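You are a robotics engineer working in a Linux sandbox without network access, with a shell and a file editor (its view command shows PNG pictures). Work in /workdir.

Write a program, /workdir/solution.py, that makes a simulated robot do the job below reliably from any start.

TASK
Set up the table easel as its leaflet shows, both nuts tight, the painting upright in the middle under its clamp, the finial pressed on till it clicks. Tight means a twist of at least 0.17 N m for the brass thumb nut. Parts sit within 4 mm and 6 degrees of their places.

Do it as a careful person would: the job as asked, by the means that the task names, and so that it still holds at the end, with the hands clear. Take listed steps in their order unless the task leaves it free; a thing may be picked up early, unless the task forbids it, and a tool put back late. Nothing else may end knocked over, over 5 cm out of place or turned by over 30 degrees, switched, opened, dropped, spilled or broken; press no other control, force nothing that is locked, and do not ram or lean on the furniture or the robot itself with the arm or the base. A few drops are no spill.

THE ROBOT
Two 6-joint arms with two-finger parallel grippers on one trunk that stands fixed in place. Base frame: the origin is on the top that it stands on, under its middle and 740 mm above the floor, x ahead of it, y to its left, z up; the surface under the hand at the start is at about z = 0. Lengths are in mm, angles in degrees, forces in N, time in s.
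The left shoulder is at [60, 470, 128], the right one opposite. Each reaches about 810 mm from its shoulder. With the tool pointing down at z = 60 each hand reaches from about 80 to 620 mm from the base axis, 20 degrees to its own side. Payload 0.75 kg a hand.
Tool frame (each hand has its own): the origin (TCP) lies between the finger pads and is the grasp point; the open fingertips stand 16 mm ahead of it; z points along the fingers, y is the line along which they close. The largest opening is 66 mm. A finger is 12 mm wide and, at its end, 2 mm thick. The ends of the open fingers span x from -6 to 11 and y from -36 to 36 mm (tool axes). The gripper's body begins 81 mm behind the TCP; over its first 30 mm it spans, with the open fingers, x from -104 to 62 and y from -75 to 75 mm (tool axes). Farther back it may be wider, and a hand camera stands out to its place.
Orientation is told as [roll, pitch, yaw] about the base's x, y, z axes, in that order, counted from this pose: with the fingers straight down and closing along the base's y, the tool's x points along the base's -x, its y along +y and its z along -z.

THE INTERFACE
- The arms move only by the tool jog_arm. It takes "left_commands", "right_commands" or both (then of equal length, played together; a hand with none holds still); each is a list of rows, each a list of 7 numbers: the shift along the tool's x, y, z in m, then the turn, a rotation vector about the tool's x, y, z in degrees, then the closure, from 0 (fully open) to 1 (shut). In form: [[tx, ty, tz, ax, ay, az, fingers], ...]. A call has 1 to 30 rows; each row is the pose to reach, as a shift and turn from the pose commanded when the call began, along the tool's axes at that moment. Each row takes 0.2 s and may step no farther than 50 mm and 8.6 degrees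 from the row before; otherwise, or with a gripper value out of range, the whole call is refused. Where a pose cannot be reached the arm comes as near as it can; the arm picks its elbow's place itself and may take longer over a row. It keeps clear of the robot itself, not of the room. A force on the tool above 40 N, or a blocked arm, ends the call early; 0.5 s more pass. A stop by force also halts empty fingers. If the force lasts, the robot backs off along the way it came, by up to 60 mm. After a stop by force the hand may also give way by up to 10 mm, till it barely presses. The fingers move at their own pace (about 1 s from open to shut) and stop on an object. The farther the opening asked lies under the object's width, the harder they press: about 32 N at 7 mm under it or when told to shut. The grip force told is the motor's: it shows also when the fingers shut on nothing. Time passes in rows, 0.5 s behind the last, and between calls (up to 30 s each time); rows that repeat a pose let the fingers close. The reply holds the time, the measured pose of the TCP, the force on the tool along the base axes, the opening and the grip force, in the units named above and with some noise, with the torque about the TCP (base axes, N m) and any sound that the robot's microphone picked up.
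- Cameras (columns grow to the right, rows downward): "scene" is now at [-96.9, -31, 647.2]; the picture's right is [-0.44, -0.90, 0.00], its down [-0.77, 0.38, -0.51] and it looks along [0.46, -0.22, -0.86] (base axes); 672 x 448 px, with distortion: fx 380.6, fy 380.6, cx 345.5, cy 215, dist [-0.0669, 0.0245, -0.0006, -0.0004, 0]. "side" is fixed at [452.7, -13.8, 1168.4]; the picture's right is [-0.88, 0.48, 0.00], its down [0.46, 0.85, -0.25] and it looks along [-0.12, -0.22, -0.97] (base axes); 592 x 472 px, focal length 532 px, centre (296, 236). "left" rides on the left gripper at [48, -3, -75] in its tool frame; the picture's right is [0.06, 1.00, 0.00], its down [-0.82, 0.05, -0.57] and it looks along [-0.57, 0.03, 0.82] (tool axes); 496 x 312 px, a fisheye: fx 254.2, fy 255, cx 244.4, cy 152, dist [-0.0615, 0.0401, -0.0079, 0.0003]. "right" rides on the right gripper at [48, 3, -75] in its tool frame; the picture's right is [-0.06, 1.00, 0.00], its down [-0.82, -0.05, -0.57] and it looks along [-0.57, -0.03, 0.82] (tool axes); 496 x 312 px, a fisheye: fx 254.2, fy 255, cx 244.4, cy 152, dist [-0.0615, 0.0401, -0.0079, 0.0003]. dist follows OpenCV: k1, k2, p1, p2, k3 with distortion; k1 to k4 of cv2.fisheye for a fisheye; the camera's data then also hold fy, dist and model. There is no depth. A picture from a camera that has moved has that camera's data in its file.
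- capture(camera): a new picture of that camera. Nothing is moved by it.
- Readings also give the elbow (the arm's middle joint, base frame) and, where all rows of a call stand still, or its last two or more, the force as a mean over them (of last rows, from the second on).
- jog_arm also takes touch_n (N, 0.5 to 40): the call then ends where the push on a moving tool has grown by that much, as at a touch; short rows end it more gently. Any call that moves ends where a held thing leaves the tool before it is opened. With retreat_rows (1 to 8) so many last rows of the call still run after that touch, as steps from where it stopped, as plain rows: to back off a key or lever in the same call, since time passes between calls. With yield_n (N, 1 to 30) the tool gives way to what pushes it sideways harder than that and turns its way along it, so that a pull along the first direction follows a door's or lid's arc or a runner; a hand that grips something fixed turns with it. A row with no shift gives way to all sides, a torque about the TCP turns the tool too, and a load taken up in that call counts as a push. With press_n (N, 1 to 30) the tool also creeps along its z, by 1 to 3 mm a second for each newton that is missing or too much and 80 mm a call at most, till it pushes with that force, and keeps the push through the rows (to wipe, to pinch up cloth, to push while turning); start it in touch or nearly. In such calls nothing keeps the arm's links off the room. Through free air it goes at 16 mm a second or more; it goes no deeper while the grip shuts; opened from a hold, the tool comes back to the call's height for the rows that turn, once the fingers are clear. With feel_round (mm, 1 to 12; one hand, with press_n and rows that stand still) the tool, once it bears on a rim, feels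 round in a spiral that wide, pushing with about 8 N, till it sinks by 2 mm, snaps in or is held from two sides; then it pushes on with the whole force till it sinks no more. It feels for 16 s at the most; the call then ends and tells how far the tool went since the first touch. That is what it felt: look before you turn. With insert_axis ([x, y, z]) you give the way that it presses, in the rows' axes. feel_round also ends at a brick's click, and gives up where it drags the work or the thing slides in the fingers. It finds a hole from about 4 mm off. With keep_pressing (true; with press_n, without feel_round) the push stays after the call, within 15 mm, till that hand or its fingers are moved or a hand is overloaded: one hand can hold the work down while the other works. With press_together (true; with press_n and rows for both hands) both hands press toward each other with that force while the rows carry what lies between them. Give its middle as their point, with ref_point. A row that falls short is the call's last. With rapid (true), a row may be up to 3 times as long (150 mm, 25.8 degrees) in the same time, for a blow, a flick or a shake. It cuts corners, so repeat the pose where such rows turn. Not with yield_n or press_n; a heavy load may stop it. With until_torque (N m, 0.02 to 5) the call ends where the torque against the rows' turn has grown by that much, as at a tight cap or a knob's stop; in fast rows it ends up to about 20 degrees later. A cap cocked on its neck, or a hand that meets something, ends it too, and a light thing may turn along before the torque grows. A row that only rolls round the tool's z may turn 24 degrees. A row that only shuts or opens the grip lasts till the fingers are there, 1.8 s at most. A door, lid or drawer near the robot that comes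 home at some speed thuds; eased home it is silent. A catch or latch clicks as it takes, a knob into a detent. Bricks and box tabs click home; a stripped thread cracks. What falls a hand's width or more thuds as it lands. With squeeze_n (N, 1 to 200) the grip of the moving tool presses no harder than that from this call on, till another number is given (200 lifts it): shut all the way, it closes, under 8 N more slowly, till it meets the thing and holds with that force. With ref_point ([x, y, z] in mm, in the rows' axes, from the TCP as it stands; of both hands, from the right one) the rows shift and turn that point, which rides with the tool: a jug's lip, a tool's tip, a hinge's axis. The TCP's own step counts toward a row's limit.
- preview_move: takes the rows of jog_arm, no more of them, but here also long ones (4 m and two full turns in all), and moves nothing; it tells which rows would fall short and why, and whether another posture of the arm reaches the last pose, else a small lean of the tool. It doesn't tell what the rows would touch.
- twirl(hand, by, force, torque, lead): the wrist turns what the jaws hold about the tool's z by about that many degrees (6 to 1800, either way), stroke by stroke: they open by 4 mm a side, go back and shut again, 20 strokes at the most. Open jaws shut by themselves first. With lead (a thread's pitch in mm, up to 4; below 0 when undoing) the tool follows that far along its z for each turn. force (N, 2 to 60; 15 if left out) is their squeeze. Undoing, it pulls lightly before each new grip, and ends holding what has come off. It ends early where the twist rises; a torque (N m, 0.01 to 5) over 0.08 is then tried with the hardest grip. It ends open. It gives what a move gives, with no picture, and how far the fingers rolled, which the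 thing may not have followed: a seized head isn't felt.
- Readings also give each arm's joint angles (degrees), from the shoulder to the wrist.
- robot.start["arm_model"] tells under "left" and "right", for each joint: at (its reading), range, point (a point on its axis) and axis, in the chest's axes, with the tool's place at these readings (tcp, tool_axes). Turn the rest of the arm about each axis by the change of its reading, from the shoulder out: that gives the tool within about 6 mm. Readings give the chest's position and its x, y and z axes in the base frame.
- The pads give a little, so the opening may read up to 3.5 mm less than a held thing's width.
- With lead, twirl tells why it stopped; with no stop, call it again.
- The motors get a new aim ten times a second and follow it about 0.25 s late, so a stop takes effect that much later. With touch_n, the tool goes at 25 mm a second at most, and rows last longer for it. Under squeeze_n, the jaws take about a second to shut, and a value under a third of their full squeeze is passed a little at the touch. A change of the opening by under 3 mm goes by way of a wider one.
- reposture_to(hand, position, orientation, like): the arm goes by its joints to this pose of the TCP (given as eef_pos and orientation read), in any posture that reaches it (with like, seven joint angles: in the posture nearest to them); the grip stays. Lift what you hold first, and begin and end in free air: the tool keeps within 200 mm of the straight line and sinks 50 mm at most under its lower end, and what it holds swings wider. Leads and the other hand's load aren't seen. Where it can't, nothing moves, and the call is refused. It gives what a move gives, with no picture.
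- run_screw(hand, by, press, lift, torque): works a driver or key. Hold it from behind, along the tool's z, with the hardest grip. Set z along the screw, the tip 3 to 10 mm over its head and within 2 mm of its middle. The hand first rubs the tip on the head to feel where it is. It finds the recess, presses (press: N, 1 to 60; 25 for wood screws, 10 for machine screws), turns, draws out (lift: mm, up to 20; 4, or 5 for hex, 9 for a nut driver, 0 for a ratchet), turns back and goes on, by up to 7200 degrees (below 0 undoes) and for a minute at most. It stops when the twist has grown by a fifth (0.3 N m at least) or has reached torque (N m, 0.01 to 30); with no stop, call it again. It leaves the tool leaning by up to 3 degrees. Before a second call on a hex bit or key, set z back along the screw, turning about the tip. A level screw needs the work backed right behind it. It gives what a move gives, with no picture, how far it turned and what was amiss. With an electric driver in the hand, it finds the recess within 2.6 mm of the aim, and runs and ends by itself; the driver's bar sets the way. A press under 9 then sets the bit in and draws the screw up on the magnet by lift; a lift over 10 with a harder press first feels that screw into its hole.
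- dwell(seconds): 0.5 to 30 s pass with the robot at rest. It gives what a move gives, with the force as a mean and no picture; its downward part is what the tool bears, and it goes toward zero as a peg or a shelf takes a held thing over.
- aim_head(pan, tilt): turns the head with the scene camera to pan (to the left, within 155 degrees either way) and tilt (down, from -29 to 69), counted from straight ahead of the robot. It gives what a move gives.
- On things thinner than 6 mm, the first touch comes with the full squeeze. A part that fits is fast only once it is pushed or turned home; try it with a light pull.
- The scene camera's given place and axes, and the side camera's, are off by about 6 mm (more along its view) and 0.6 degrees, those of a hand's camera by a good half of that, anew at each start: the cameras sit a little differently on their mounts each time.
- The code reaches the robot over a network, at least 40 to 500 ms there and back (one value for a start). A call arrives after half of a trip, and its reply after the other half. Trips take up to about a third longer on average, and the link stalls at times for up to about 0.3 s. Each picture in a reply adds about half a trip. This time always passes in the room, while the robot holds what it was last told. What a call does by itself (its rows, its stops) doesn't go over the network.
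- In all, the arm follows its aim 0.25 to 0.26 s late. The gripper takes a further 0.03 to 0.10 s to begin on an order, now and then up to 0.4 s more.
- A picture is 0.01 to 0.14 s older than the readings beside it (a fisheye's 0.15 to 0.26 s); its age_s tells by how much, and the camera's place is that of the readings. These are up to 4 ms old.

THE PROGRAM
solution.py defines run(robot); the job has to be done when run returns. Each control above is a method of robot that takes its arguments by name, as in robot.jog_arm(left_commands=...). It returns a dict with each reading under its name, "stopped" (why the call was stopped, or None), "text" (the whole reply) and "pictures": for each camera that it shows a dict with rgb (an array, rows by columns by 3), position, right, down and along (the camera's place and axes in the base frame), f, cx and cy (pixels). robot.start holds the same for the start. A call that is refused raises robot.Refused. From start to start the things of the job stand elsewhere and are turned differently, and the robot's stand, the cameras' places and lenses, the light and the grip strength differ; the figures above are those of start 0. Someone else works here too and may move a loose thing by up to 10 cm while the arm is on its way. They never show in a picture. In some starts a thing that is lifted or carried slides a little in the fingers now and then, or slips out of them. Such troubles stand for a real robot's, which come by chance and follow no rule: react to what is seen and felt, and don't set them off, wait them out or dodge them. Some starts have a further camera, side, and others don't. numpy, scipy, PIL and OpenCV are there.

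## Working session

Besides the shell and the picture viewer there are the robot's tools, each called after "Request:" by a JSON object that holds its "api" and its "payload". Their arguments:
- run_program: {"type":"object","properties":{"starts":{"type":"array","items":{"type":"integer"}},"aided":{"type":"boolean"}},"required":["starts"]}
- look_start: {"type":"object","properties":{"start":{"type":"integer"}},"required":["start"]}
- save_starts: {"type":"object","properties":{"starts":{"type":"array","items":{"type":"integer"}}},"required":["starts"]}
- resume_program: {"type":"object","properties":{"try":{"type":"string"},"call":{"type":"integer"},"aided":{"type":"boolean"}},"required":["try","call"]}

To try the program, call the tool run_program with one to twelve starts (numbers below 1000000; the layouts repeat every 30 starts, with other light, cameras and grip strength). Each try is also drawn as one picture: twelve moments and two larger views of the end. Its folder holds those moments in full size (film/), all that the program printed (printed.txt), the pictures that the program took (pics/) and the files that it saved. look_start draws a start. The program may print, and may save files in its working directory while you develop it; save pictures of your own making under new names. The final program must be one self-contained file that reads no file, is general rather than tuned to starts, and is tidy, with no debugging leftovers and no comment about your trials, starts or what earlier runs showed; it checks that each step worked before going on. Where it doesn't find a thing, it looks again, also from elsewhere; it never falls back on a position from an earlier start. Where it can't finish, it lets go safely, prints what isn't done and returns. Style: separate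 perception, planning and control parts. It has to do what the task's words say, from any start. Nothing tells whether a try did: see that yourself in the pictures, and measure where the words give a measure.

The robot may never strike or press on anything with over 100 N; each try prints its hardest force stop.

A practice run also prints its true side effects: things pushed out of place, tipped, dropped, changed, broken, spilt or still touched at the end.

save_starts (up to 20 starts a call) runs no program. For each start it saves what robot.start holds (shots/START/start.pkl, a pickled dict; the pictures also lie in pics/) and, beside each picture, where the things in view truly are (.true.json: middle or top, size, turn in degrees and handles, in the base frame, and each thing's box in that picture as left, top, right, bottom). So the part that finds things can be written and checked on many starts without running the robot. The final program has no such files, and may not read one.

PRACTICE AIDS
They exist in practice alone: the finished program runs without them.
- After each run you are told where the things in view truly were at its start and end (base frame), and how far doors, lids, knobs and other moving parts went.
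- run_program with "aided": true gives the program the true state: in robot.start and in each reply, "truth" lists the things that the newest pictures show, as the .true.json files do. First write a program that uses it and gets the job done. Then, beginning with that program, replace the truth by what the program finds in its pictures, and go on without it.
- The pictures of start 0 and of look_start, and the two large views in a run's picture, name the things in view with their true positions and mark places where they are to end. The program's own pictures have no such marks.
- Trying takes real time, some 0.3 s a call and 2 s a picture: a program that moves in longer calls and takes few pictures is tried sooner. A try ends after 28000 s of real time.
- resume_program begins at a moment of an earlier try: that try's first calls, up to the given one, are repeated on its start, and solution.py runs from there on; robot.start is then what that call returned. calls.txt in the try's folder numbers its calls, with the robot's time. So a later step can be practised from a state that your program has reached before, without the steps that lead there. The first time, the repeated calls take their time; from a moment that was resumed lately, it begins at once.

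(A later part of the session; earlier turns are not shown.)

```bash
cd /workdir; sed -n 10,75p src/p15_robot.py; cat src/p30_vision.py
```

```text
FULL_OPENING = 66.0
PINCH = np.array([2.5, 0.0, 10.0])
"""The point between the fingers, a little behind their tips, that is put on a part's grasp point."""


def link_frames(side, joints):
    """Frames of the waist, upper arm, elbow, forearm, wrist and tool."""
    waist = pose(SHOULDER[side]) @ spin(Z, joints[0])
    upper = waist @ spin(Y, joints[1])
    elbow = upper @ shift(ELBOW_BEND, 0, UPPER_ARM) @ spin(Y, joints[2] - 90)
    fore = elbow @ spin(X, joints[3])
    wrist = fore @ shift(FOREARM) @ spin(Y, joints[4])
    return waist, upper, elbow, fore, wrist, wrist @ spin(X, joints[5]) @ shift(HAND) @ spin(Y, 90)


def tool_at(side, joints):
    return link_frames(side, joints)[-1]


def joint_rates(side, joints):
    """How the tool shifts and turns (base axes) for a degree of each joint."""
    frames = link_frames(side, joints)
    axes = np.array([frame[:3, column] for frame, column in zip(frames, (2, 1, 1, 0, 1, 2))])
    levers = np.array([frames[-1][:3, 3] - frame[:3, 3] for frame in frames])
    return np.r_[np.radians(np.cross(axes, levers)).T, axes.T]


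def joints_for(side, tool):
    """The elbow-up joint angles that put the tool there, or None beyond the arm's length."""
    wrist = tool[:3, 3] - HAND * tool[:3, 2] - SHOULDER[side]
    reach, upper = np.linalg.norm(wrist), np.hypot(ELBOW_BEND, UPPER_ARM)
    if not 60 < reach < upper + FOREARM - 0.1:
        return None
    bend = np.arctan2(ELBOW_BEND, UPPER_ARM)
    at_shoulder = np.arccos((upper ** 2 + reach ** 2 - FOREARM ** 2) / (2 * upper * reach))
    at_elbow = np.arccos((upper ** 2 + FOREARM ** 2 - reach ** 2) / (2 * upper * FOREARM))
    arm = np.degrees([np.arctan2(wrist[1], wrist[0]), np.arccos(wrist[2] / reach) - at_shoulder - bend,
                      np.pi - at_elbow + bend])
    rest = (turn(Z * arm[0]) @ turn(Y * (arm[1] + arm[2] - 90))).T @ tool[:3, :3] @ turn(Y * -90)
    hand = [np.arctan2(rest[1, 0], -rest[2, 0]), np.arccos(np.clip(rest[0, 0], -1, 1)),
            np.arctan2(rest[0, 1], rest[0, 2])]
    return np.r_[arm, np.degrees(hand)]


def sag_and_friction(side, joints):
    """By how much each joint hangs off its aim, and how far it trails a moving aim."""
    waist, _, elbow, _, wrist, tool = link_frames(side, joints)
    levers = apply(inverse(waist), [elbow[:3, 3], wrist[:3, 3], apply(tool, -110 * Z)])[:, 0]
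    load = levers @ (0.75, 0.35, 1.0) / 580
    return np.array([0, 1.15 * load, 0.35, 0, 0, 0]), np.array([0.15, 0.95 * abs(load), 0.4, 0.16, 0.22, 0.2])


def octagon(width, zs):
    strip = Bulk.of([(-width / 2, width / 2), (-0.21 * width, 0.21 * width), zs])
    return Bulk.joined(strip.at(spin(Z, yaw)) for yaw in (0, 45, 90, 135))


SHOULDER_BULK = Bulk.of([(-28, 28), (-48, 48), (-58, 26)])
UPPER_ARM_BULK = Bulk.of([(-18, 18), (-20, 20), (70, 318)], [(4, 101), (-54, 54), (264, 334)])
FOREARM_BULK = Bulk.of([(0, 200), (-45, 45), (-32, 32)], [(200, 325), (-48, 48), (-35, 35)])
WRIST_BULK = Bulk.of([(-25, 75), (-42, 42), (-45, 45)])
PEDESTAL_BULK = Bulk.joined([octagon(194, (-128, -118)), octagon(136, (-128, -56)), Bulk.of([(-190, 0), (-50, 50), (-128, -70)])])
HAND_BULK = Bulk.of([(-32, 32), (-45, 45), (-111, -78)], [(-22, 22), (-75, 75), (-111, -78)], [(-40, 30), (-32, 32), (-170, -111)],
                    [(-106, -32), (-25, 25), (-142, -88)], [(20, 64), (-13, 13), (-96, -67)])
FINGER_SLICES = np.array([[(-4, 10), (0, 5), (8, 17)], [(-8, 13), (0.5, 10), (-3, 8)], [(-13, 16), (1.5, 16), (-16, -3)],
                          [(-19, 20), (3, 24), (-32, -16)], [(-26, 27), (4, 42), (-80, -32)]], float)
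# ----------------------------------------------------------------------------
# Perception: lenses, and the fit of a shape's edges to a picture
# ----------------------------------------------------------------------------
class View:
    """One picture with its lens. Points are given in the camera's own axes."""

    ZOOM = 2
    GAMMA = 2.2

    def __init__(self, picture, place=None, doubt=np.zeros((6, 6)), blockers=()):
        """The camera's place may be known better than it is told; doubt is its covariance."""
        self.doubt, self.blockers = doubt, list(blockers)
        self.rgb = np.asarray(picture["rgb"], np.float32)
        self.size = np.array(self.rgb.shape[1::-1])
        self.focal = np.array([picture["f"], picture.get("fy", picture["f"])], float)
        self.centre = np.array([picture["cx"], picture["cy"]], float)
        self.fisheye = picture.get("model") == "fisheye"
        self.dist = np.array(picture.get("dist", np.zeros(5)), float)
        u, _, vt = np.linalg.svd(np.array([picture["right"], picture["down"], picture["along"]], float).T)
        self.pose = pose(picture["position"], u @ vt) if place is None else place
        red, green, blue = np.moveaxis(cv2.GaussianBlur((self.rgb / 255) ** self.GAMMA, (0, 0), 0.6), 2, 0)
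        channels = np.dstack([(red + green + blue) / 3, red - blue, green - (red + blue) / 2])
        self.level = self.GAMMA * (cv2.GaussianBlur(channels[..., 0], (0, 0), 1.5) + 0.18 ** self.GAMMA)
        large = cv2.resize(channels, None, fx=self.ZOOM, fy=self.ZOOM, interpolation=cv2.INTER_CUBIC)
        self.slopes = [cv2.Sobel(large, cv2.CV_32F, i, 1 - i, scale=self.ZOOM / 8) for i in (1, 0)]

    def _fisheye_gain(self, angle):
        return np.polyval(np.r_[self.dist[3::-1], 1], angle ** 2)

    def _distort(self, x, y):
        k1, k2, p1, p2, k3 = self.dist
        r2 = np.minimum(x * x + y * y, 4.0)
        gain = 1 + r2 * (k1 + r2 * (k2 + r2 * k3))
        return x * gain + 2 * p1 * x * y + p2 * (r2 + 2 * x * x), y * gain + p1 * (r2 + 2 * y * y) + 2 * p2 * x * y

    def project(self, points):
        x, y, z = np.moveaxis(points, -1, 0)
        if self.fisheye:
            off_axis = np.maximum(np.hypot(x, y), 1e-9)
            angle = np.minimum(np.arctan2(off_axis, z), 1.4)
            scale = angle * self._fisheye_gain(angle) / off_axis
            x, y = x * scale, y * scale
        else:
            x, y = self._distort(x / np.maximum(z, 1e-3), y / np.maximum(z, 1e-3))
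        return np.stack([x, y], axis=-1) * self.focal + self.centre

    def rays(self, pixels):
        seen_x, seen_y = np.moveaxis((np.asarray(pixels, float) - self.centre) / self.focal, -1, 0)
        if self.fisheye:
            seen = angle = np.maximum(np.hypot(seen_x, seen_y), 1e-9)
            for _ in range(8):
                angle = seen / self._fisheye_gain(angle)
            return np.stack([seen_x * np.sin(angle) / seen, seen_y * np.sin(angle) / seen, np.cos(angle)], axis=-1)
        x, y = seen_x, seen_y
        for _ in range(10):
            bent_x, bent_y = self._distort(x, y)
            x, y = x + seen_x - bent_x, y + seen_y - bent_y
        return unit(np.stack([x, y, np.ones_like(x)], axis=-1))

    def shows(self, pixels, margin=3):
        inside = np.all((pixels > margin) & (pixels < self.size - 1 - margin), axis=-1)
        if self.fisheye:
            inside &= np.linalg.norm((pixels - self.centre) / self.focal, axis=-1) < 0.97
        return inside

    def colours(self, pixels):
        return sample(self.rgb, pixels)

    def edge_strength(self, pixels, normals):
        """How sharply the colour changes across the normals, and only across them, at rows of pixels."""
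        along_x, along_y = (sample(slope, (pixels + 0.5) * self.ZOOM - 0.5) for slope in self.slopes)
        nx, ny = normals[..., :1], normals[..., 1:]
        across = np.linalg.norm(along_x * nx + along_y * ny, axis=-1)
        along = np.linalg.norm(along_y * nx - along_x * ny, axis=-1)
        return np.maximum(across - 0.7 * along, 0)

    def edge_merits(self):
        """For each direction of the normal, a map of how much each pixel looks like an edge (0 to 1)."""
        along_x, along_y = (cv2.resize(slope, tuple(self.size), interpolation=cv2.INTER_AREA) for slope in self.slopes)
        xx, xy, yy = ((a * b).sum(axis=2) for a, b in ((along_x, along_x), (along_x, along_y), (along_y, along_y)))
        maps = []
        for angle in np.arange(DIRECTIONS) * np.pi / DIRECTIONS:
            cos, sin = np.float32(np.cos(angle)), np.float32(np.sin(angle))
            across = np.maximum(xx * cos * cos + 2 * xy * cos * sin + yy * sin * sin, 0)
            contrast = np.maximum(np.sqrt(across) - 0.7 * np.sqrt(np.maximum(xx + yy - across, 0)), 0) / self.level
            maps.append(np.pad(contrast / (contrast + CLEAR_EDGE), MARGIN))
        return np.array(maps)

    def slid_merits(self, pixels, normals, extent):
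        """The mean merit of edge pixels, for every slide of them all by up to extent (columns, rows)."""
        direction = np.round(np.arctan2(normals[:, 1], normals[:, 0]) * DIRECTIONS / np.pi).astype(int) % DIRECTIONS
        windows = np.lib.stride_tricks.sliding_window_view(self.edge_merits, tuple(2 * extent[::-1] + 1), axis=(1, 2))
        corner = np.clip(np.round(pixels).astype(int) + MARGIN - extent, 0, np.array(windows.shape[2:0:-1]) - 1)
        return windows[direction, corner[:, 1], corner[:, 0]].mean(axis=0)


DIRECTIONS, MARGIN = 12, 60
FAINT_EDGE, CLEAR_EDGE, SWELL = 0.018, 0.07, 0.25


def sample(image, pixels):
    """The image's values at an array of (column, row) places."""
    flat = np.asarray(pixels, np.float32).reshape(-1, 2)
    width = 4096
    grid = np.resize(flat, (len(flat) // width + 1, width, 2))
    values = cv2.remap(image, grid, None, cv2.INTER_LINEAR, borderMode=cv2.BORDER_REPLICATE)
    return values.reshape((-1,) + image.shape[2:])[:len(flat)].reshape(np.shape(pixels)[:-1] + image.shape[2:])


def visible_edges(view, shape, frame, blockers=()):
    """Edge points, tangents and outward directions (in the shape's axes) that the view shows with the shape at frame."""
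    eye = inverse(frame)[:3, 3]
    points, tangents, outward = shape.edges(eye)
    pixels = view.project(apply(frame, points))
    keep = np.flatnonzero(view.shows(pixels) & (np.linalg.norm(np.cross(tangents, unit(eye - points)), axis=1) > 0.06))
    lifted = (points + 0.15 * outward)[keep]
    hidden = shape.hides(lifted, eye)
    for other, other_frame in blockers:
        relative = inverse(other_frame) @ frame
        hidden |= other.hides(apply(relative, lifted), apply(relative, eye))
    keep = keep[~hidden]
    keep = keep[np.sort(np.unique(np.round(pixels[keep]) @ (1, 4096), return_index=True)[1])]
    return points[keep], tangents[keep], outward[keep]


def edge_pixels(view, frames, points, tangents):
    """Where edge points lie in the picture, and the normals there; for one frame or a stack of them."""
    rotation, position = np.swapaxes(frames[..., :3, :3], -1, -2), frames[..., None, :3, 3]
    pixels = view.project(points @ rotation + position)
    along = unit(view.project((points + 0.2 * tangents) @ rotation + position) - pixels)
    return pixels, np.stack([-along[..., 1], along[..., 0]], axis=-1)


def find_edges(view, pixels, normals, reach):
    """For each pixel, the offset along its normal to the likeliest edge, and that edge's clearness (0 to 1)."""
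    steps = np.arange(-reach - 0.5, reach + 0.75, 0.5)
    places = pixels[:, None] + steps[:, None] * normals[:, None]
    strength = view.edge_strength(places, normals[:, None])
    before, at, after = strength[:, :-2], strength[:, 1:-1], strength[:, 2:]
    contrast = at / sample(view.level, places[:, 1:-1])
    merit = ((at >= before) & (at > after)) * np.sqrt(contrast) * np.exp(-0.5 * (steps[1:-1] / (0.7 * reach)) ** 2)
    rows, best = np.arange(len(pixels)), merit.argmax(axis=1)
    before, at, after = before[rows, best], at[rows, best], after[rows, best]
    offsets = steps[1:-1][best] + 0.25 * (after - before) / np.maximum(2 * at - before - after, 1e-6)
    clearness = np.clip((contrast[rows, best] - FAINT_EDGE) / (CLEAR_EDGE - FAINT_EDGE), 0, 1) * (merit[rows, best] > 0)
    return np.where(clearness > 0, offsets, 0), clearness


def pixel_rates(view, frame, points):
    """How points move in the picture with a twist of their shape: an array of points by 2 by 6."""
    pixels = view.project(apply(frame, points))
    return np.stack([view.project(apply(frame @ from_twist(0.01 * twist), points)) - pixels for twist in np.eye(6)], -1) / 0.01


def edge_rates(view, frame, points, normals, outward):
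    """How edge points move along their normals with a twist of their shape and, seventh, as it swells."""
    rates = np.einsum("ni,nij->nj", normals, pixel_rates(view, frame, points))
    return np.c_[rates, (rates[:, :3] * outward).sum(axis=1)]


def with_swell(covariance):
    """The information of a prior on a shape's twist and on how much fatter it shows than it is."""
    information = np.pad(np.linalg.inv(covariance), (0, 1))
    information[6, 6] = SWELL ** -2
    return information


def spreads(*sigmas):
    return np.diag(np.square(np.array(sigmas, float)))


def carried(covariance, frame):
    """A twist's covariance, told anew for a frame that rides along and lies at frame."""
    back = frame[:3, :3].T
    lever = np.cross(np.eye(3), frame[:3, 3]).T * np.pi / 180
    adjoint = np.block([[back, back @ lever], [np.zeros((3, 3)), back]])
    return adjoint @ covariance @ adjoint.T


ROUGH, NUDGED, STEADY = spreads(10, 10, 0.3, 0.2, 0.2, 7), spreads(6, 6, 0.1, 0.05, 0.05, 4), spreads(1, 1, 0.1, 0.05, 0.05, 0.4)
PLAY, STUCK = spreads(0.7, 0.7, 0.4, 1.2, 1.2, 1.5), spreads(1, 1, 9, 2, 2, 2)
UNCENTRED = spreads(4.5, 1, 5, 2, 0.7, 1)
GRIP, SLIP = spreads(0.9, 0.5, 0.7, 1.5, 2.5, 1.5), spreads(3, 0.6, 4, 1.5, 5, 1.5)
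"""Covariances: of the base, seen from afar, maybe pushed, or left alone; of a part on the easel, seated or maybe not;
of the painting on its ledge; and of a part in the fingers, as taken or maybe slipped, told in the tool's axes at the pinch."""


class Fit(collections.namedtuple("Fit", "frame covariance share count")):
    """A frame with its covariance, and the share and count of the edge points that were matched there."""

    @property
    def evidence(self):
        """How many more points were matched than a wrong fit may match by chance."""
        return self.count * (1 - 0.5 / max(self.share, 0.1))


def fit_shape(view, shape, guess, covariance, blockers=(), start=None, reaches=(5, 3.5, 2.5, 2, 1.5)):
    """Lays the shape's edges on the picture's. The guess and its covariance weigh in as prior knowledge."""
    prior = with_swell(covariance)
    frame = guess if start is None else start
    information, matched = prior, np.zeros(1)
    for reach in reaches:
        points, tangents, outward = visible_edges(view, shape, frame, blockers)
        if len(points) < 8:
            return Fit(guess, covariance, 0.0, 0)
        pixels, normals = edge_pixels(view, frame, points, tangents)
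        offsets, clearness = find_edges(view, pixels, normals, reach)
        rates = edge_rates(view, frame, points, normals, outward)
        away = np.r_[to_twist(inverse(guess) @ frame), 0]
        change = np.zeros(7)
        for softness in np.array([0.7, 0.45, 0.3, 0.3]) * reach:
            weights = clearness / (1 + ((offsets - rates @ change) / softness) ** 2) ** 2
            information = prior + rates.T @ (rates * weights[:, None])
            change = np.linalg.solve(information, rates.T @ (weights * offsets) - prior @ away)
        frame = frame @ from_twist(change[:6])
        matched = (clearness > 0.1) & (np.abs(offsets - rates @ change) < 0.8)
    return Fit(frame, np.linalg.inv(information)[:6, :6], matched.mean(), int(matched.sum()))


def search_shape(view, shape, guess, covariance, blockers=(), tries=3):
    """Like fit_shape, for a guess that may be far off: first slides the edges over the picture, in steps along
    the doubt that changes their pattern the most."""
    points, tangents, _ = visible_edges(view, shape, guess, blockers)
    if len(points) < 8:
        return Fit(guess, covariance, 0.0, 0)
    every = max(1, len(points) // 150)
    points, tangents = points[::every], tangents[::every]
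    root = np.linalg.cholesky(covariance)
    rates = pixel_rates(view, guess, points) @ root
    slide_rates = rates.mean(axis=0)
    _, gains, doubts = np.linalg.svd((rates - slide_rates).reshape(-1, 6) / np.sqrt(len(points)), full_matrices=False)
    scatter = slide_rates @ doubts[1:].T @ doubts[1:] @ slide_rates.T + np.eye(2)
    extent = np.minimum(np.ceil(3 * np.sqrt(np.diag(scatter))), MARGIN).astype(int)
    slides = np.stack(np.meshgrid(*(np.arange(-side, side + 1) for side in extent)), axis=-1).reshape(-1, 2)
    distances = np.einsum("ni,ij,nj->n", slides, np.linalg.inv(scatter), slides)
    twist_for_slide = root @ doubts[1:].T @ doubts[1:] @ slide_rates.T @ np.linalg.inv(scatter)
    count = min(int(2.7 * gains[0] / 1.3), 25)
    starts = []
    for amount in np.arange(-count, count + 1) * 2.7 / (count + 0.5):
        frame = guess @ from_twist(amount * root @ doubts[0])
        pixels, normals = edge_pixels(view, frame, points, tangents)
        scores = view.slid_merits(pixels, normals, extent).ravel() * np.exp(-0.012 * (distances + amount ** 2))
        for _ in range(tries):
            best = scores.argmax()
            starts.append((scores[best], frame, pixels.mean(axis=0) + slides[best], twist_for_slide @ slides[best]))
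            scores = scores * (np.abs(slides - slides[best]).max(axis=1) > 3)
    fits = [fit_shape(view, shape, guess, covariance, blockers, reaches=(3, 2.5, 2, 1.5))]
    for _, frame, aim, twist in sorted(starts, key=lambda start: -start[0])[:tries]:
        frame = moved(frame, guess[:3, :3] @ twist[:3]) @ pose(rotation=turn(twist[3:]))
        centre = apply(frame, points.mean(axis=0))
        miss = aim - view.project(apply(frame, points)).mean(axis=0)
        frame = moved(frame, view.rays(view.project(centre) + miss) * np.linalg.norm(centre) - centre)
        fits.append(fit_shape(view, shape, guess, covariance, blockers, frame))
    prior = np.linalg.inv(covariance)
    aways = [to_twist(inverse(guess) @ fit.frame) for fit in fits]
    return max(zip(fits, aways), key=lambda pair: pair[0].evidence - 0.3 * pair[1] @ prior @ pair[1])[0]


def locate(view, kind, frame, doubt, others=(), tries=3, rides_along=False):
    """Searches for a part about a frame in the room, with the other things in the way; the fit is told in the room."""
    to_camera = inverse(view.pose)
    guess = to_camera @ frame
    blockers = view.blockers + [(other.kind.shape, to_camera @ other.frame) for other in others]
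    fit = search_shape(view, kind.shape, guess, doubt if rides_along else doubt + carried(view.doubt, guess), blockers, tries)
    return fit._replace(frame=view.pose @ fit.frame)


def doubt_left(view, kind, frame, doubt, blockers, point):
    """The variances along a part's axes that would stay for a point of it if the view showed the part at frame."""
    points, tangents, outward = visible_edges(view, kind.shape, frame, blockers)
    rates = edge_rates(view, frame, points, edge_pixels(view, frame, points, tangents)[1], outward)
    return np.diag(carried(np.linalg.inv(with_swell(doubt) + 0.5 * rates.T @ rates)[:6, :6], pose(point)))[:3]
```

```bash
cd /workdir; cat src/p32_find.py src/p35_calib.py src/p37_room.py
```

```text
# ----------------------------------------------------------------------------
# Perception: finding things anywhere in a picture, by colour and outline
# ----------------------------------------------------------------------------
TABLE = np.array([(-20.0, 700.0), (-660.0, 280.0)])
COLOURS = {"light wood": ((0.09, 0.36), (-0.56, -0.15), (-0.85, 2)), "dark wood": ((0.12, 0.7), (-0.6, -0.04), (-2.6, -0.35)),
           "brass": ((0.03, 0.4), (-3, -0.48), (-1.6, 2)), "green": ((-0.4, -0.055), (-0.3, -0.04), (-1.3, 0.3)),
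           "painted": ((-1, -0.035), (-1.5, 0.2), (-1.2, 2)), "white": ((-0.05, 0.08), (-0.15, 0.03), (0.09, 2)),
           "red": ((0.28, 3), (-0.22, 0.3), (-2, 2)), "blue": ((-2, 0.1), (-0.05, 3), (-2.5, -0.12))}
"""The ranges of log(red / green), log(blue / green) and log(green), counted from the table's grey."""

Find = collections.namedtuple("Find", "merit frame")


def table_grid(spacing, limits=TABLE):
    xs, ys = np.meshgrid(*(np.arange(low, high, spacing) for low, high in limits))
    return np.c_[xs.ravel(), ys.ravel(), np.zeros(xs.size)]


@functools.cache
def probes(kind):
    """Points well within a part for each of its colours, and points that span its outline."""
    chance, inner = np.random.default_rng(0), collections.defaultdict(list)
    for solid, colour in zip(kind.shape.solids, kind.colours):
        points = apply(solid.frame, chance.uniform(*solid.bounds, size=(400, 3)))
        depth = min(1.5, np.ptp(solid.bounds, axis=0).min() / 4)
        points = points[(solid.distance(points) < -depth) & kind.shape.contains(points)]
        inner[colour].extend(points[:int(np.ptp(solid.bounds, axis=0).prod() ** (1 / 3) * 3) + 1])
    hull = kind.shape.points[ConvexHull(kind.shape.points).vertices]
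    return ({colour: chance.permutation(points)[:48] for colour, points in inner.items()}, chance.permutation(hull)[:32])


class Finder:
    """Looks for things in a view, apart from what is known to show in it."""

    def __init__(self, view, hiding=Bulk()):
        self.view, self.to_camera, self.known, self.maps = view, inverse(view.pose), [], {}
        self.free = view.shows(np.dstack(np.meshgrid(*map(np.arange, view.size))), 1).astype(np.float32)
        self.cover(Bulk.joined([hiding, *(shape.bulk.at(view.pose @ frame) for shape, frame in view.blockers)]))
        red, green, blue = np.moveaxis(np.log(cv2.GaussianBlur(view.rgb, (0, 0), 0.7) + 8), 2, 0)
        tones = np.dstack([red - green, blue - green, green])
        pixels = self.pixels(table_grid(12))
        table = sample(tones, pixels[view.shows(pixels)])
        table = table[(table[:, 2] > np.log(70)) & (np.abs(table[:, :2]).max(axis=1) < 0.18)]
        self.tones = tones - (np.median(table, axis=0) if len(table) else np.float32([0, 0, 4.9]))
        burnt = self.tones[red > np.log(250)]
        self.tones[red > np.log(250), 0] = np.maximum(burnt[:, 0], np.minimum(-0.8 * burnt[:, 1], 0.2))

    def pixels(self, points):
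        return self.view.project(apply(self.to_camera, points))

    def cover(self, bulk):
        corners = np.array(list(itertools.product(np.linspace(-1, 1, 3), repeat=3)))
        for frame, half in zip(bulk.frames, bulk.halves):
            pixels = self.pixels(apply(frame, corners * half))
            if self.view.shows(pixels).any():
                outline = cv2.convexHull(np.clip(pixels, -2000, 2000).round().astype(np.int32))
                cv2.fillConvexPoly(self.free, outline, 0.0)

    def add(self, *things):
        self.known += things
        self.cover(Bulk.joined(thing.bulk.grown(12 if thing.kind is LEAFLET else 2) for thing in things))

    def shown(self, kind, frame, others):
        """The pixels of those points within a part that are in view and that no other thing hides, and their share."""
        points = apply(self.to_camera @ frame, next(iter(probes(kind)[0].values())))
        pixels = self.view.project(points)
        is_shown = self.view.shows(pixels)
        for shape, place in self.view.blockers + [(other.kind.shape, self.to_camera @ other.frame) for other in others]:
            is_shown &= ~shape.hides(apply(inverse(place), points), inverse(place)[:3, 3])
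        return pixels[is_shown], is_shown.mean()

    def colour_share(self, kind, frame, others):
        pixels, share = self.shown(kind, frame, others)
        return sample(self.likeness(kind.colours[0]), pixels).mean() if share else 0.0

    def likeness(self, colour):
        """A map of how much each pixel has the colour (0 to 1)."""
        if colour not in self.maps and colour == "printed":
            paper = cv2.morphologyEx(self.tones[..., 2], cv2.MORPH_CLOSE, np.ones((9, 9)))
            ink = cv2.GaussianBlur(np.minimum(paper - self.tones[..., 2], 0.3), (0, 0), 3)
            ink = cv2.morphologyEx(ink, cv2.MORPH_CLOSE, np.ones((15, 15)))
            self.maps[colour] = np.clip(np.minimum(ink / 0.04 - 0.5, paper / 0.1 + 1.5), 0, 1)
        if colour not in self.maps:
            low, high = np.float32(COLOURS[colour]).T
            within = np.minimum(self.tones - low, high - self.tones) / np.float32([0.04, 0.06, 0.12])
            self.maps[colour] = np.clip(within.min(axis=2) + 0.5, 0, 1)
        return self.maps[colour]

    def share(self, colour, pixels):
        """For rows of pixels, how much of the free ones have the colour, and how much of them is free."""
        free = sample(self.free, pixels)
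        return (sample(self.likeness(colour), pixels) * free).sum(axis=1) / (free.sum(axis=1) + 1), free.mean(axis=1)

    def colour_merits(self, kind, frame, shifts):
        """For shifts of a frame: how much more a part there would have its colour within its outline than round it."""
        inner, hull = probes(kind)
        merits = np.zeros(len(shifts))
        for colour, points in inner.items():
            share, free = self.share(colour, self.pixels(shifts[:, None] + apply(frame, points)))
            merits += share * np.minimum(2 * free, 0.7 + 0.3 * free) / len(inner)
        likely = np.flatnonzero(merits > 0.25)
        if len(likely):
            angles = np.arange(16) * np.pi / 8
            ways = np.c_[np.cos(angles), np.sin(angles)]
            pixels = self.pixels(shifts[likely, None] + apply(frame, hull))
            rim = np.take_along_axis(pixels, (pixels @ ways.T).argmax(axis=1)[..., None], axis=1) + 3.5 * ways
            rim = np.concatenate([rim + share * (np.roll(rim, 1, axis=1) - rim) for share in (0.2, 0.5, 0.8)], axis=1)
            merits[likely] -= 0.8 * self.share(kind.colours[0], rim)[0]
        return merits

    def guesses(self, kind, rests, limits):
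        """Frames of a part that rests on the table in one of some poses, by colour alone, the best first."""
        colour, points = next(iter(probes(kind)[0].items()))
        near, found = cv2.blur(self.likeness(colour) * self.free, (9, 9)), []
        grid = table_grid(2 + min(np.prod(np.sort(kind.shape.high - kind.shape.low)[:2]) ** 0.5 / 8, 10), limits)
        pixels = functools.cache(lambda height: self.pixels(grid + height * Z))
        for rest in rests:
            middle = apply(rest, points.mean(axis=0))
            spots = grid[sample(near, pixels(round(middle[2]))) > 0.04] - middle * (1, 1, 0)
            merits = self.colour_merits(kind, rest, spots)
            found += [Find(merits[index], moved(rest, spots[index])) for index in np.argsort(-merits)[:60]]
        return sorted((find for find in found if find.merit > 0.2), key=lambda find: -find.merit)

    def verified(self, kind, frame):
        """The fit of a part's edges about a frame, with the merit of edges and colour together."""
        doubt = lying_doubt(frame, 3 + kind.shape.radius / 15, 5)
        fit = locate(self.view, kind, frame, doubt, self.known, 3 + int(kind.shape.radius / 40), rides_along=True)
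        return Find(min(fit.share, fit.count / 16) + self.colour_merits(kind, fit.frame, np.zeros((1, 3)))[0], fit.frame)

    def find(self, kind, rests, limits=TABLE):
        """The best fit of a part in one of its resting poses."""
        tried, best = [], Find(0.0, None)
        for guess in self.guesses(kind, rests, limits):
            if len(tried) > 4 + len(rests) / 12 or guess.merit + 1.15 < best.merit:
                break
            if not any(is_alike(kind, guess.frame, other) for other in tried):
                tried.append(guess.frame)
                best = max(best, self.verified(kind, guess.frame), key=lambda find: find.merit)
        return best

    def find_part(self, kind, may_lie, limits=TABLE):
        """The best fit of a part that stands upright, or maybe has tumbled."""
        best = self.find(kind, upright_poses(kind), limits)
        tumbled = [self.find(kind, tumbled_poses(kind, rest), limits) for rest in kind.rests if may_lie]
        return max([best, *(find._replace(merit=find.merit - 0.04) for find in tumbled)], key=lambda find: find.merit)


def upright_poses(kind):
    return [spin(Z, yaw) for yaw in np.arange(0, kind.symmetry or 1, 15 if kind.shape.radius < 40 else 7.5)]


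def tumbled_poses(kind, rest):
    is_round = abs(rest[2, 2]) > 0.9 and not kind.symmetry
    yaws = np.arange(0, 1 if is_round else 360, 15 if kind.shape.radius < 40 else 7.5)
    return [spin(Z, yaw) @ resting(kind, rest) for yaw in yaws]


def round_about(point, reach):
    """The limits of a square on the table."""
    return point[:2, None] + (-reach, reach)


def lying_doubt(frame, across, yaw):
    """The covariance of a part that rests on the table in whatever pose, or leans in a hole, told in its own axes."""
    across, tilt = (min(across, 3), 5) if 0.7 < frame[2, 2] < 0.99 else (across, 0.2)
    return carried(spreads(across, across, 0.3, tilt, tilt, yaw), pose(rotation=frame))


def is_alike(kind, frame, other):
    """Whether a part would show about the same at two frames."""
    away = np.linalg.norm(apply(frame, kind.shape.centre) - apply(other, kind.shape.centre))
    return away < 8 + kind.shape.radius / 10 and any(np.trace(frame[:3, :3].T @ (other @ like)[:3, :3]) > 2.7
                                                    for like in kind.turns)


def find_side_wall(finder):
    """The shaded line where the wall at the robot's right meets the table, as the x axis of a frame."""
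    frames = [lying(250, y, yaw) for y, yaw in itertools.product(np.arange(-720.0, -550, 2), np.arange(-6, 6.1, 0.5))]
    points = np.array([apply(frame, np.linspace(-200, 300, 60)[:, None] * X) for frame in frames])
    table, wall = (finder.pixels(points + aside * Y) for aside in (7, -7))
    free = np.prod([sample(finder.free, pixels) * finder.view.shows(pixels) for pixels in (table, wall)], axis=0)
    steps = np.minimum(np.abs(sample(finder.tones, table) - sample(finder.tones, wall)).sum(axis=2), 0.3)
    merits = (steps * free).sum(axis=1) / (free.sum(axis=1) + 20) / 0.3
    return frames[merits.argmax()]
# ----------------------------------------------------------------------------
# Perception: what an arm's joint readings and its camera's mount are off by
# ----------------------------------------------------------------------------
MOUNT_DOUBT = spreads(4, 4, 7, 0.3, 0.3, 0.3)
POSE_NOISE = spreads(0.45, 0.45, 0.45, 0.1, 0.1, 0.1)


def whitener(covariance):
    return np.linalg.inv(np.linalg.cholesky(covariance))


class Calibration:
    """Fits the joints' offsets, the camera's mount and the base's place on the table to sightings of the base."""

    def __init__(self, side, base, base_sigmas):
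        self.side, self.rough_base = side, base
        self.sigmas = np.array([0.6, 0.6, 0.6, 3, 3, 3, *np.sqrt(np.diag(MOUNT_DOUBT)), *base_sigmas])
        self.state, self.covariance = np.zeros(15), spreads(*self.sigmas)
        self.sightings, self.fingers = [], None

    def unpacked(self, state):
        return state[:6], NOMINAL_MOUNT[self.side] @ from_twist(state[6:12]), self.rough_base @ lying(*state[12:])

    def base_in_camera(self, state, reading):
        offsets, mount, base = self.unpacked(state)
        return inverse(tool_at(self.side, reading + offsets) @ mount) @ base

    def expected(self, reading):
        """Where the camera should see the base at these joint readings, and the covariance of that."""
        frame = self.base_in_camera(self.state, reading)
        rates = np.array([to_twist(inverse(frame) @ self.base_in_camera(self.state + 0.01 * step, reading)) / 0.01
                          for step in np.eye(15)]).T
        return frame, rates @ self.covariance @ rates.T + carried(POSE_NOISE, frame)

    def residuals(self, state):
        parts = [state / self.sigmas]
        for reading, frame, weight in self.sightings:
            parts.append(weight @ to_twist(inverse(frame) @ self.base_in_camera(state, reading)))
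        if self.fingers:
            miss = to_twist(inverse(self.unpacked(state)[1] @ self.fingers.frame))
            parts.append(whitener(self.fingers.covariance) @ miss)
        return np.concatenate(parts)

    def add(self, view, reading, others):
        """Takes up a picture made with open fingers; tells whether the base showed in it."""
        tool = inverse(NOMINAL_MOUNT[self.side])
        fingers = search_shape(view, OPEN_FINGERS, tool, carried(MOUNT_DOUBT, tool), tries=6)
        if fingers.share > (self.fingers.share if self.fingers else 0.6):
            self.fingers = fingers
            self.solve()
        guess, doubt = self.expected(reading)
        _, mount, base = self.unpacked(self.state)
        blockers = finger_blockers(mount, FULL_OPENING)
        blockers += [(other.kind.shape, guess @ inverse(base) @ other.frame) for other in others]
        fit = search_shape(view, BASE.shape, guess, 2 * doubt + spreads(1, 1, 1, 0.3, 0.3, 0.3), blockers, tries=8)
        if fit.share < 0.62 or fit.count < 120:
            return False
        self.sightings.append((reading, fit.frame, whitener(fit.covariance + carried(POSE_NOISE, fit.frame))))
        self.solve()
        return True

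    def solve(self):
        result = least_squares(self.residuals, self.state, loss="soft_l1", f_scale=2.5, xtol=1e-4)
        self.state, self.covariance = result.x, np.linalg.inv(result.jac.T @ result.jac)
# ----------------------------------------------------------------------------
# Perception: what stands where
# ----------------------------------------------------------------------------
OTHER_KIT = Bulk.of([(150, 700), (290, 700), (0, 85)], [(350, 700), (245, 290), (0, 85)])
FIXTURES = Bulk.joined([Bulk.of([(720, 900), (-900, 900), (0, 1200)], [(-50, 50), (-50, 50), (0, 35)],
                                [(-150, 26), (-40, 40), (0, 900)], [(-200, 20), (-130, 110), (560, 900)]),
                        OTHER_KIT, *(PEDESTAL_BULK.at(pose(shoulder)) for shoulder in SHOULDER.values())])
"""The back wall, the head with its pole and foot, the other kit's end of the table, and the arms' pedestals."""
WALL_FOOT = Wires([[(x, 0, 0), (x + 100, 0, 0)] for x in range(-200, 300, 100)])


class Room:
    """The fixtures, the things on the table, and by their names the parts of the easel as far as it is built."""

    FOUND = 1.25

    def __init__(self):
        self.things, self.easel, self.mistakes = [], {}, []
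        self.wall, self.wall_margin = lying(250, -680, 0), 25.0

    @property
    def fixtures(self):
        return Bulk.joined([FIXTURES, Bulk.of([(-900, 700), (-300, self.wall_margin), (0, 1200)]).at(self.wall)])

    def others(self, *but):
        return [thing for thing in self.things if thing not in but]

    def of_kind(self, kind):
        return [thing for thing in self.things if thing.kind is kind]

    def missing(self):
        """The kinds of the kit's parts whose place isn't known, large ones first."""
        wanted = collections.Counter(step.kind for step in STEPS) - collections.Counter(thing.kind for thing in self.things)
        return sorted(wanted.elements(), key=lambda kind: -np.prod(kind.shape.high - kind.shape.low))

    def empty_places(self, kind):
        """The holders' places for a kind of part that nothing is known to stand in, each with its holder."""
        places = [(holder.frame @ place, holder) for holder in self.things
                  for part, place in CONTENTS.get(holder.kind, ()) if part is kind]
        taken = [thing.frame[:3, 3] for thing in self.things if thing.kind.grasps]
        return [(frame, holder) for frame, holder in places
                if all(np.linalg.norm(foot - frame[:3, 3]) > 20 for foot in taken)]

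    def leaning_places(self):
        """The ways to put a brush into an empty wide hole of the rack, each with the rack."""
        return [(hole @ lean, rack) for hole, rack in self.empty_places(POST) for lean in LEANS]

    def move(self, thing, frame):
        """Notes a thing's new frame; what stands in or on it goes along."""
        for rider in self.things:
            if rider.holder is thing:
                rider.frame = frame @ inverse(thing.frame) @ rider.frame
        thing.frame = frame

    def shift_all(self, offset):
        """Corrects all that was seen from the head by the same offset, and tells it."""
        self.wall = moved(self.wall, offset)
        for thing in self.things:
            thing.frame = moved(thing.frame, offset)
        return offset

    def note(self, finder, kind, frame, holder=None, may_lie=False):
        thing = Thing(kind, frame, holder, may_lie)
        self.things.append(thing)
        finder.add(thing)
        return thing

    def attach(self, thing, step):
        """Notes that a part is on the easel."""
        thing.step, thing.holder = step, self.easel["base"]
        self.easel[step.name] = thing

    def forget(self, thing):
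        """Notes that a part isn't where it was thought to be."""
        self.things.remove(thing)
        self.mistakes.append(thing)
        if thing.step:
            del self.easel[thing.step.name]

    def doubt(self, place, radius):
        """Notes that what stands on the table round a place has to be looked at anew."""
        for thing in self.things:
            if thing.holder is None and np.linalg.norm(thing.frame[:2, 3] - place[:2]) < radius + thing.kind.shape.radius:
                thing.is_rough = thing.kind is not LEAFLET

    def furnish(self, finder):
        """Finds the base, the rack, the painting on its stand and the leaflet; tells whether all are known now."""
        facing = [spin(Z, yaw) for yaw in range(-130, -49, 5)]
        for kind, looks, poses in ((BASE, BASE, upright_poses(BASE)), (RACK, FULL_RACK, upright_poses(FULL_RACK)),
                                   (STAND, FULL_STAND, facing), (LEAFLET, LEAFLET, facing)):
            found = Find(0.0, None) if self.of_kind(kind) else finder.find(looks, poses)
            if found.merit > self.FOUND - 0.15:
                thing = self.note(finder, kind, found.frame)
                for part, place in CONTENTS.get(kind, ()):
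                    self.note(finder, part, found.frame @ place, thing)
                if kind is BASE:
                    self.easel["base"], thing.step = thing, BASE_STEP
        return all(self.of_kind(kind) for kind in (BASE, RACK, STAND, LEAFLET))

    def search(self, finder, may_lie=False):
        """Notes the missing parts that show, upright or maybe tumbled. A find counts less where one was mistaken before."""
        for kind in self.missing():
            if self.search_holders(finder, kind):
                continue
            found = finder.find_part(kind, may_lie)
            if found.merit > self.FOUND:
                mistakes = sum(thing.kind is kind and is_alike(kind, thing.frame, found.frame) for thing in self.mistakes)
                if found.merit - 0.15 * mistakes > self.FOUND:
                    self.note(finder, kind, found.frame, may_lie=may_lie)

    def question(self, view, may_lie):
        """Notes a loose thing anew if it looks more like a missing part than like the one that it was taken for."""
        for thing in [thing for thing in self.things if thing.is_loose]:
            kinds = [kind for kind in dict.fromkeys(self.missing()) if kind is not thing.kind]
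            finder = Finder(view, OTHER_KIT) if kinds else None
            if finder and finder.shown(thing.kind, thing.frame, self.others(thing))[1] > 0.8:
                finder.add(*self.others(thing))
                found, kind = max(((finder.find_part(kind, may_lie, round_about(thing.middle, 15)), kind) for kind in kinds),
                                  key=lambda pair: pair[0].merit)
                if found.merit > max(self.FOUND, finder.verified(thing.kind, thing.frame).merit + 0.1):
                    self.forget(thing)
                    self.note(finder, kind, found.frame, may_lie=may_lie)

    def search_holders(self, finder, kind):
        """Notes a missing part if it shows in the rack or on the stand; tells whether it did."""
        places = self.empty_places(kind)
        if kind.shape is BRUSH_SHAPE:
            places += [(at_rest(spot), rack) for spot, rack in self.leaning_places()]
        matches = [(*self.match(finder, Thing(kind, frame), [frame], 4, 2), holder) for frame, holder in places]
        matches = [(fit, holder) for fit, colour, holder in matches if colour > 0.2 and fit.share > 0.7 and fit.count > 30]
        if matches:
            fit, holder = max(matches, key=lambda match: match[0].evidence)
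            self.note(finder, kind, fit.frame, holder)
        return bool(matches)

    def match(self, finder, thing, frames, across, yaw):
        """The best fit of a thing about some frames, and how much of it has its colour there."""
        others = self.others(thing)
        fit = max((locate(finder.view, thing.kind, frame, lying_doubt(frame, across, yaw), others, 6) for frame in frames),
                  key=lambda fit: fit.evidence)
        return fit, finder.colour_share(thing.kind, fit.frame, others)

    def confirm(self, finder, thing, is_near=False):
        """Measures a thing anew in a hand's view; tells whether it showed about where it was thought to be."""
        if thing.may_lie and thing.is_loose and not is_near:
            found = finder.find_part(thing.kind, True, round_about(thing.middle, 25))
            thing.frame = found.frame if found.merit > self.FOUND - 0.15 else thing.frame
        yaws = MISTAKABLE.get(thing.kind, (0,)) if thing.is_rough and thing.frame[2, 2] > 0.9 else (0,)
        fit, colour = self.match(finder, thing, [thing.frame @ spin(Z, yaw) for yaw in yaws],
                                 *((2, 2) if is_near else (10, 7) if thing.is_rough else (5, 4)))
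        fewest = 35 if colour < 0.2 and thing.holder is None else 12
        if fit.count < fewest or fit.share < 0.66 - 0.36 * colour:
            return False
        self.move(thing, fit.frame)
        thing.is_rough = False
        return True

    def follow(self, finder, thing):
        """Finds the base, the rack or the stand anew, as it may have been pushed aside with what it holds."""
        finder = Finder(finder.view, OTHER_KIT)
        finder.add(*(other for other in self.others(thing) if other.holder is not thing))
        looks = FULL_STAND if any(other.holder is thing for other in self.of_kind(PAINTING)) and thing.kind is STAND else thing.kind
        found = finder.find(looks, [spin(Z, yaw_of(thing.frame) + yaw) for yaw in range(-40, 41, 5)],
                            round_about(thing.middle, 140))
        if found.merit > self.FOUND:
            self.move(thing, found.frame)
            self.confirm(finder, thing)

    def refresh(self, finder):
        """Measures the things in doubt that a hand's view shows well; forgets loose parts that are gone."""
        for thing in [thing for thing in self.things if thing.is_rough]:
            is_shown = finder.shown(thing.kind, thing.frame, self.others(thing))[1] > (0.8 if thing.kind.grasps else 0.25)
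            if is_shown and not self.confirm(finder, thing):
                if thing.kind in (BASE, RACK, STAND):
                    self.follow(finder, thing)
                elif thing.is_loose:
                    self.forget(thing)

    def measure_wall(self, view):
        """Measures the side wall's foot more closely, if that hasn't been done and the view shows it."""
        if self.wall_margin < 10:
            return
        to_camera = inverse(view.pose)
        blockers = view.blockers + [(thing.kind.shape, to_camera @ thing.frame) for thing in self.things]
        fit = search_shape(view, WALL_FOOT, to_camera @ self.wall, spreads(0.1, 15, 0.1, 0.1, 0.1, 1), blockers)
        if fit.share > 0.58 and fit.count > 50:
            self.wall, self.wall_margin = view.pose @ fit.frame, 8.0 if fit.share > 0.8 else 11.0

    def measure_base(self, view, doubt):
        """Finds the base anew in a picture, and with it all that stands on it; tells whether it showed.
        If much of it should have shown and didn't, it is in doubt."""
        base = self.easel["base"]
        fit = locate(view, BASE, lying(*base.frame[:2, 3], yaw_of(base.frame)), doubt, self.others(base))
        if fit.share < 0.55 or fit.count < 60 and fit.evidence < 15:
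            base.is_rough |= 0 < fit.share < 0.4 and fit.count / fit.share > 200
            return False
        self.move(base, fit.frame)
        base.is_rough = False
        return True

    def measure_guides(self, view, guides, doubt, shows_base):
        """Measures how some parts on the easel stand, as far as a picture shows them."""
        for guide in guides:
            fit = locate(view, guide.kind, guide.frame, doubt, self.others(guide), rides_along=shows_base)
            if fit.share > 0.6 and fit.count > 12:
                guide.frame = fit.frame
```

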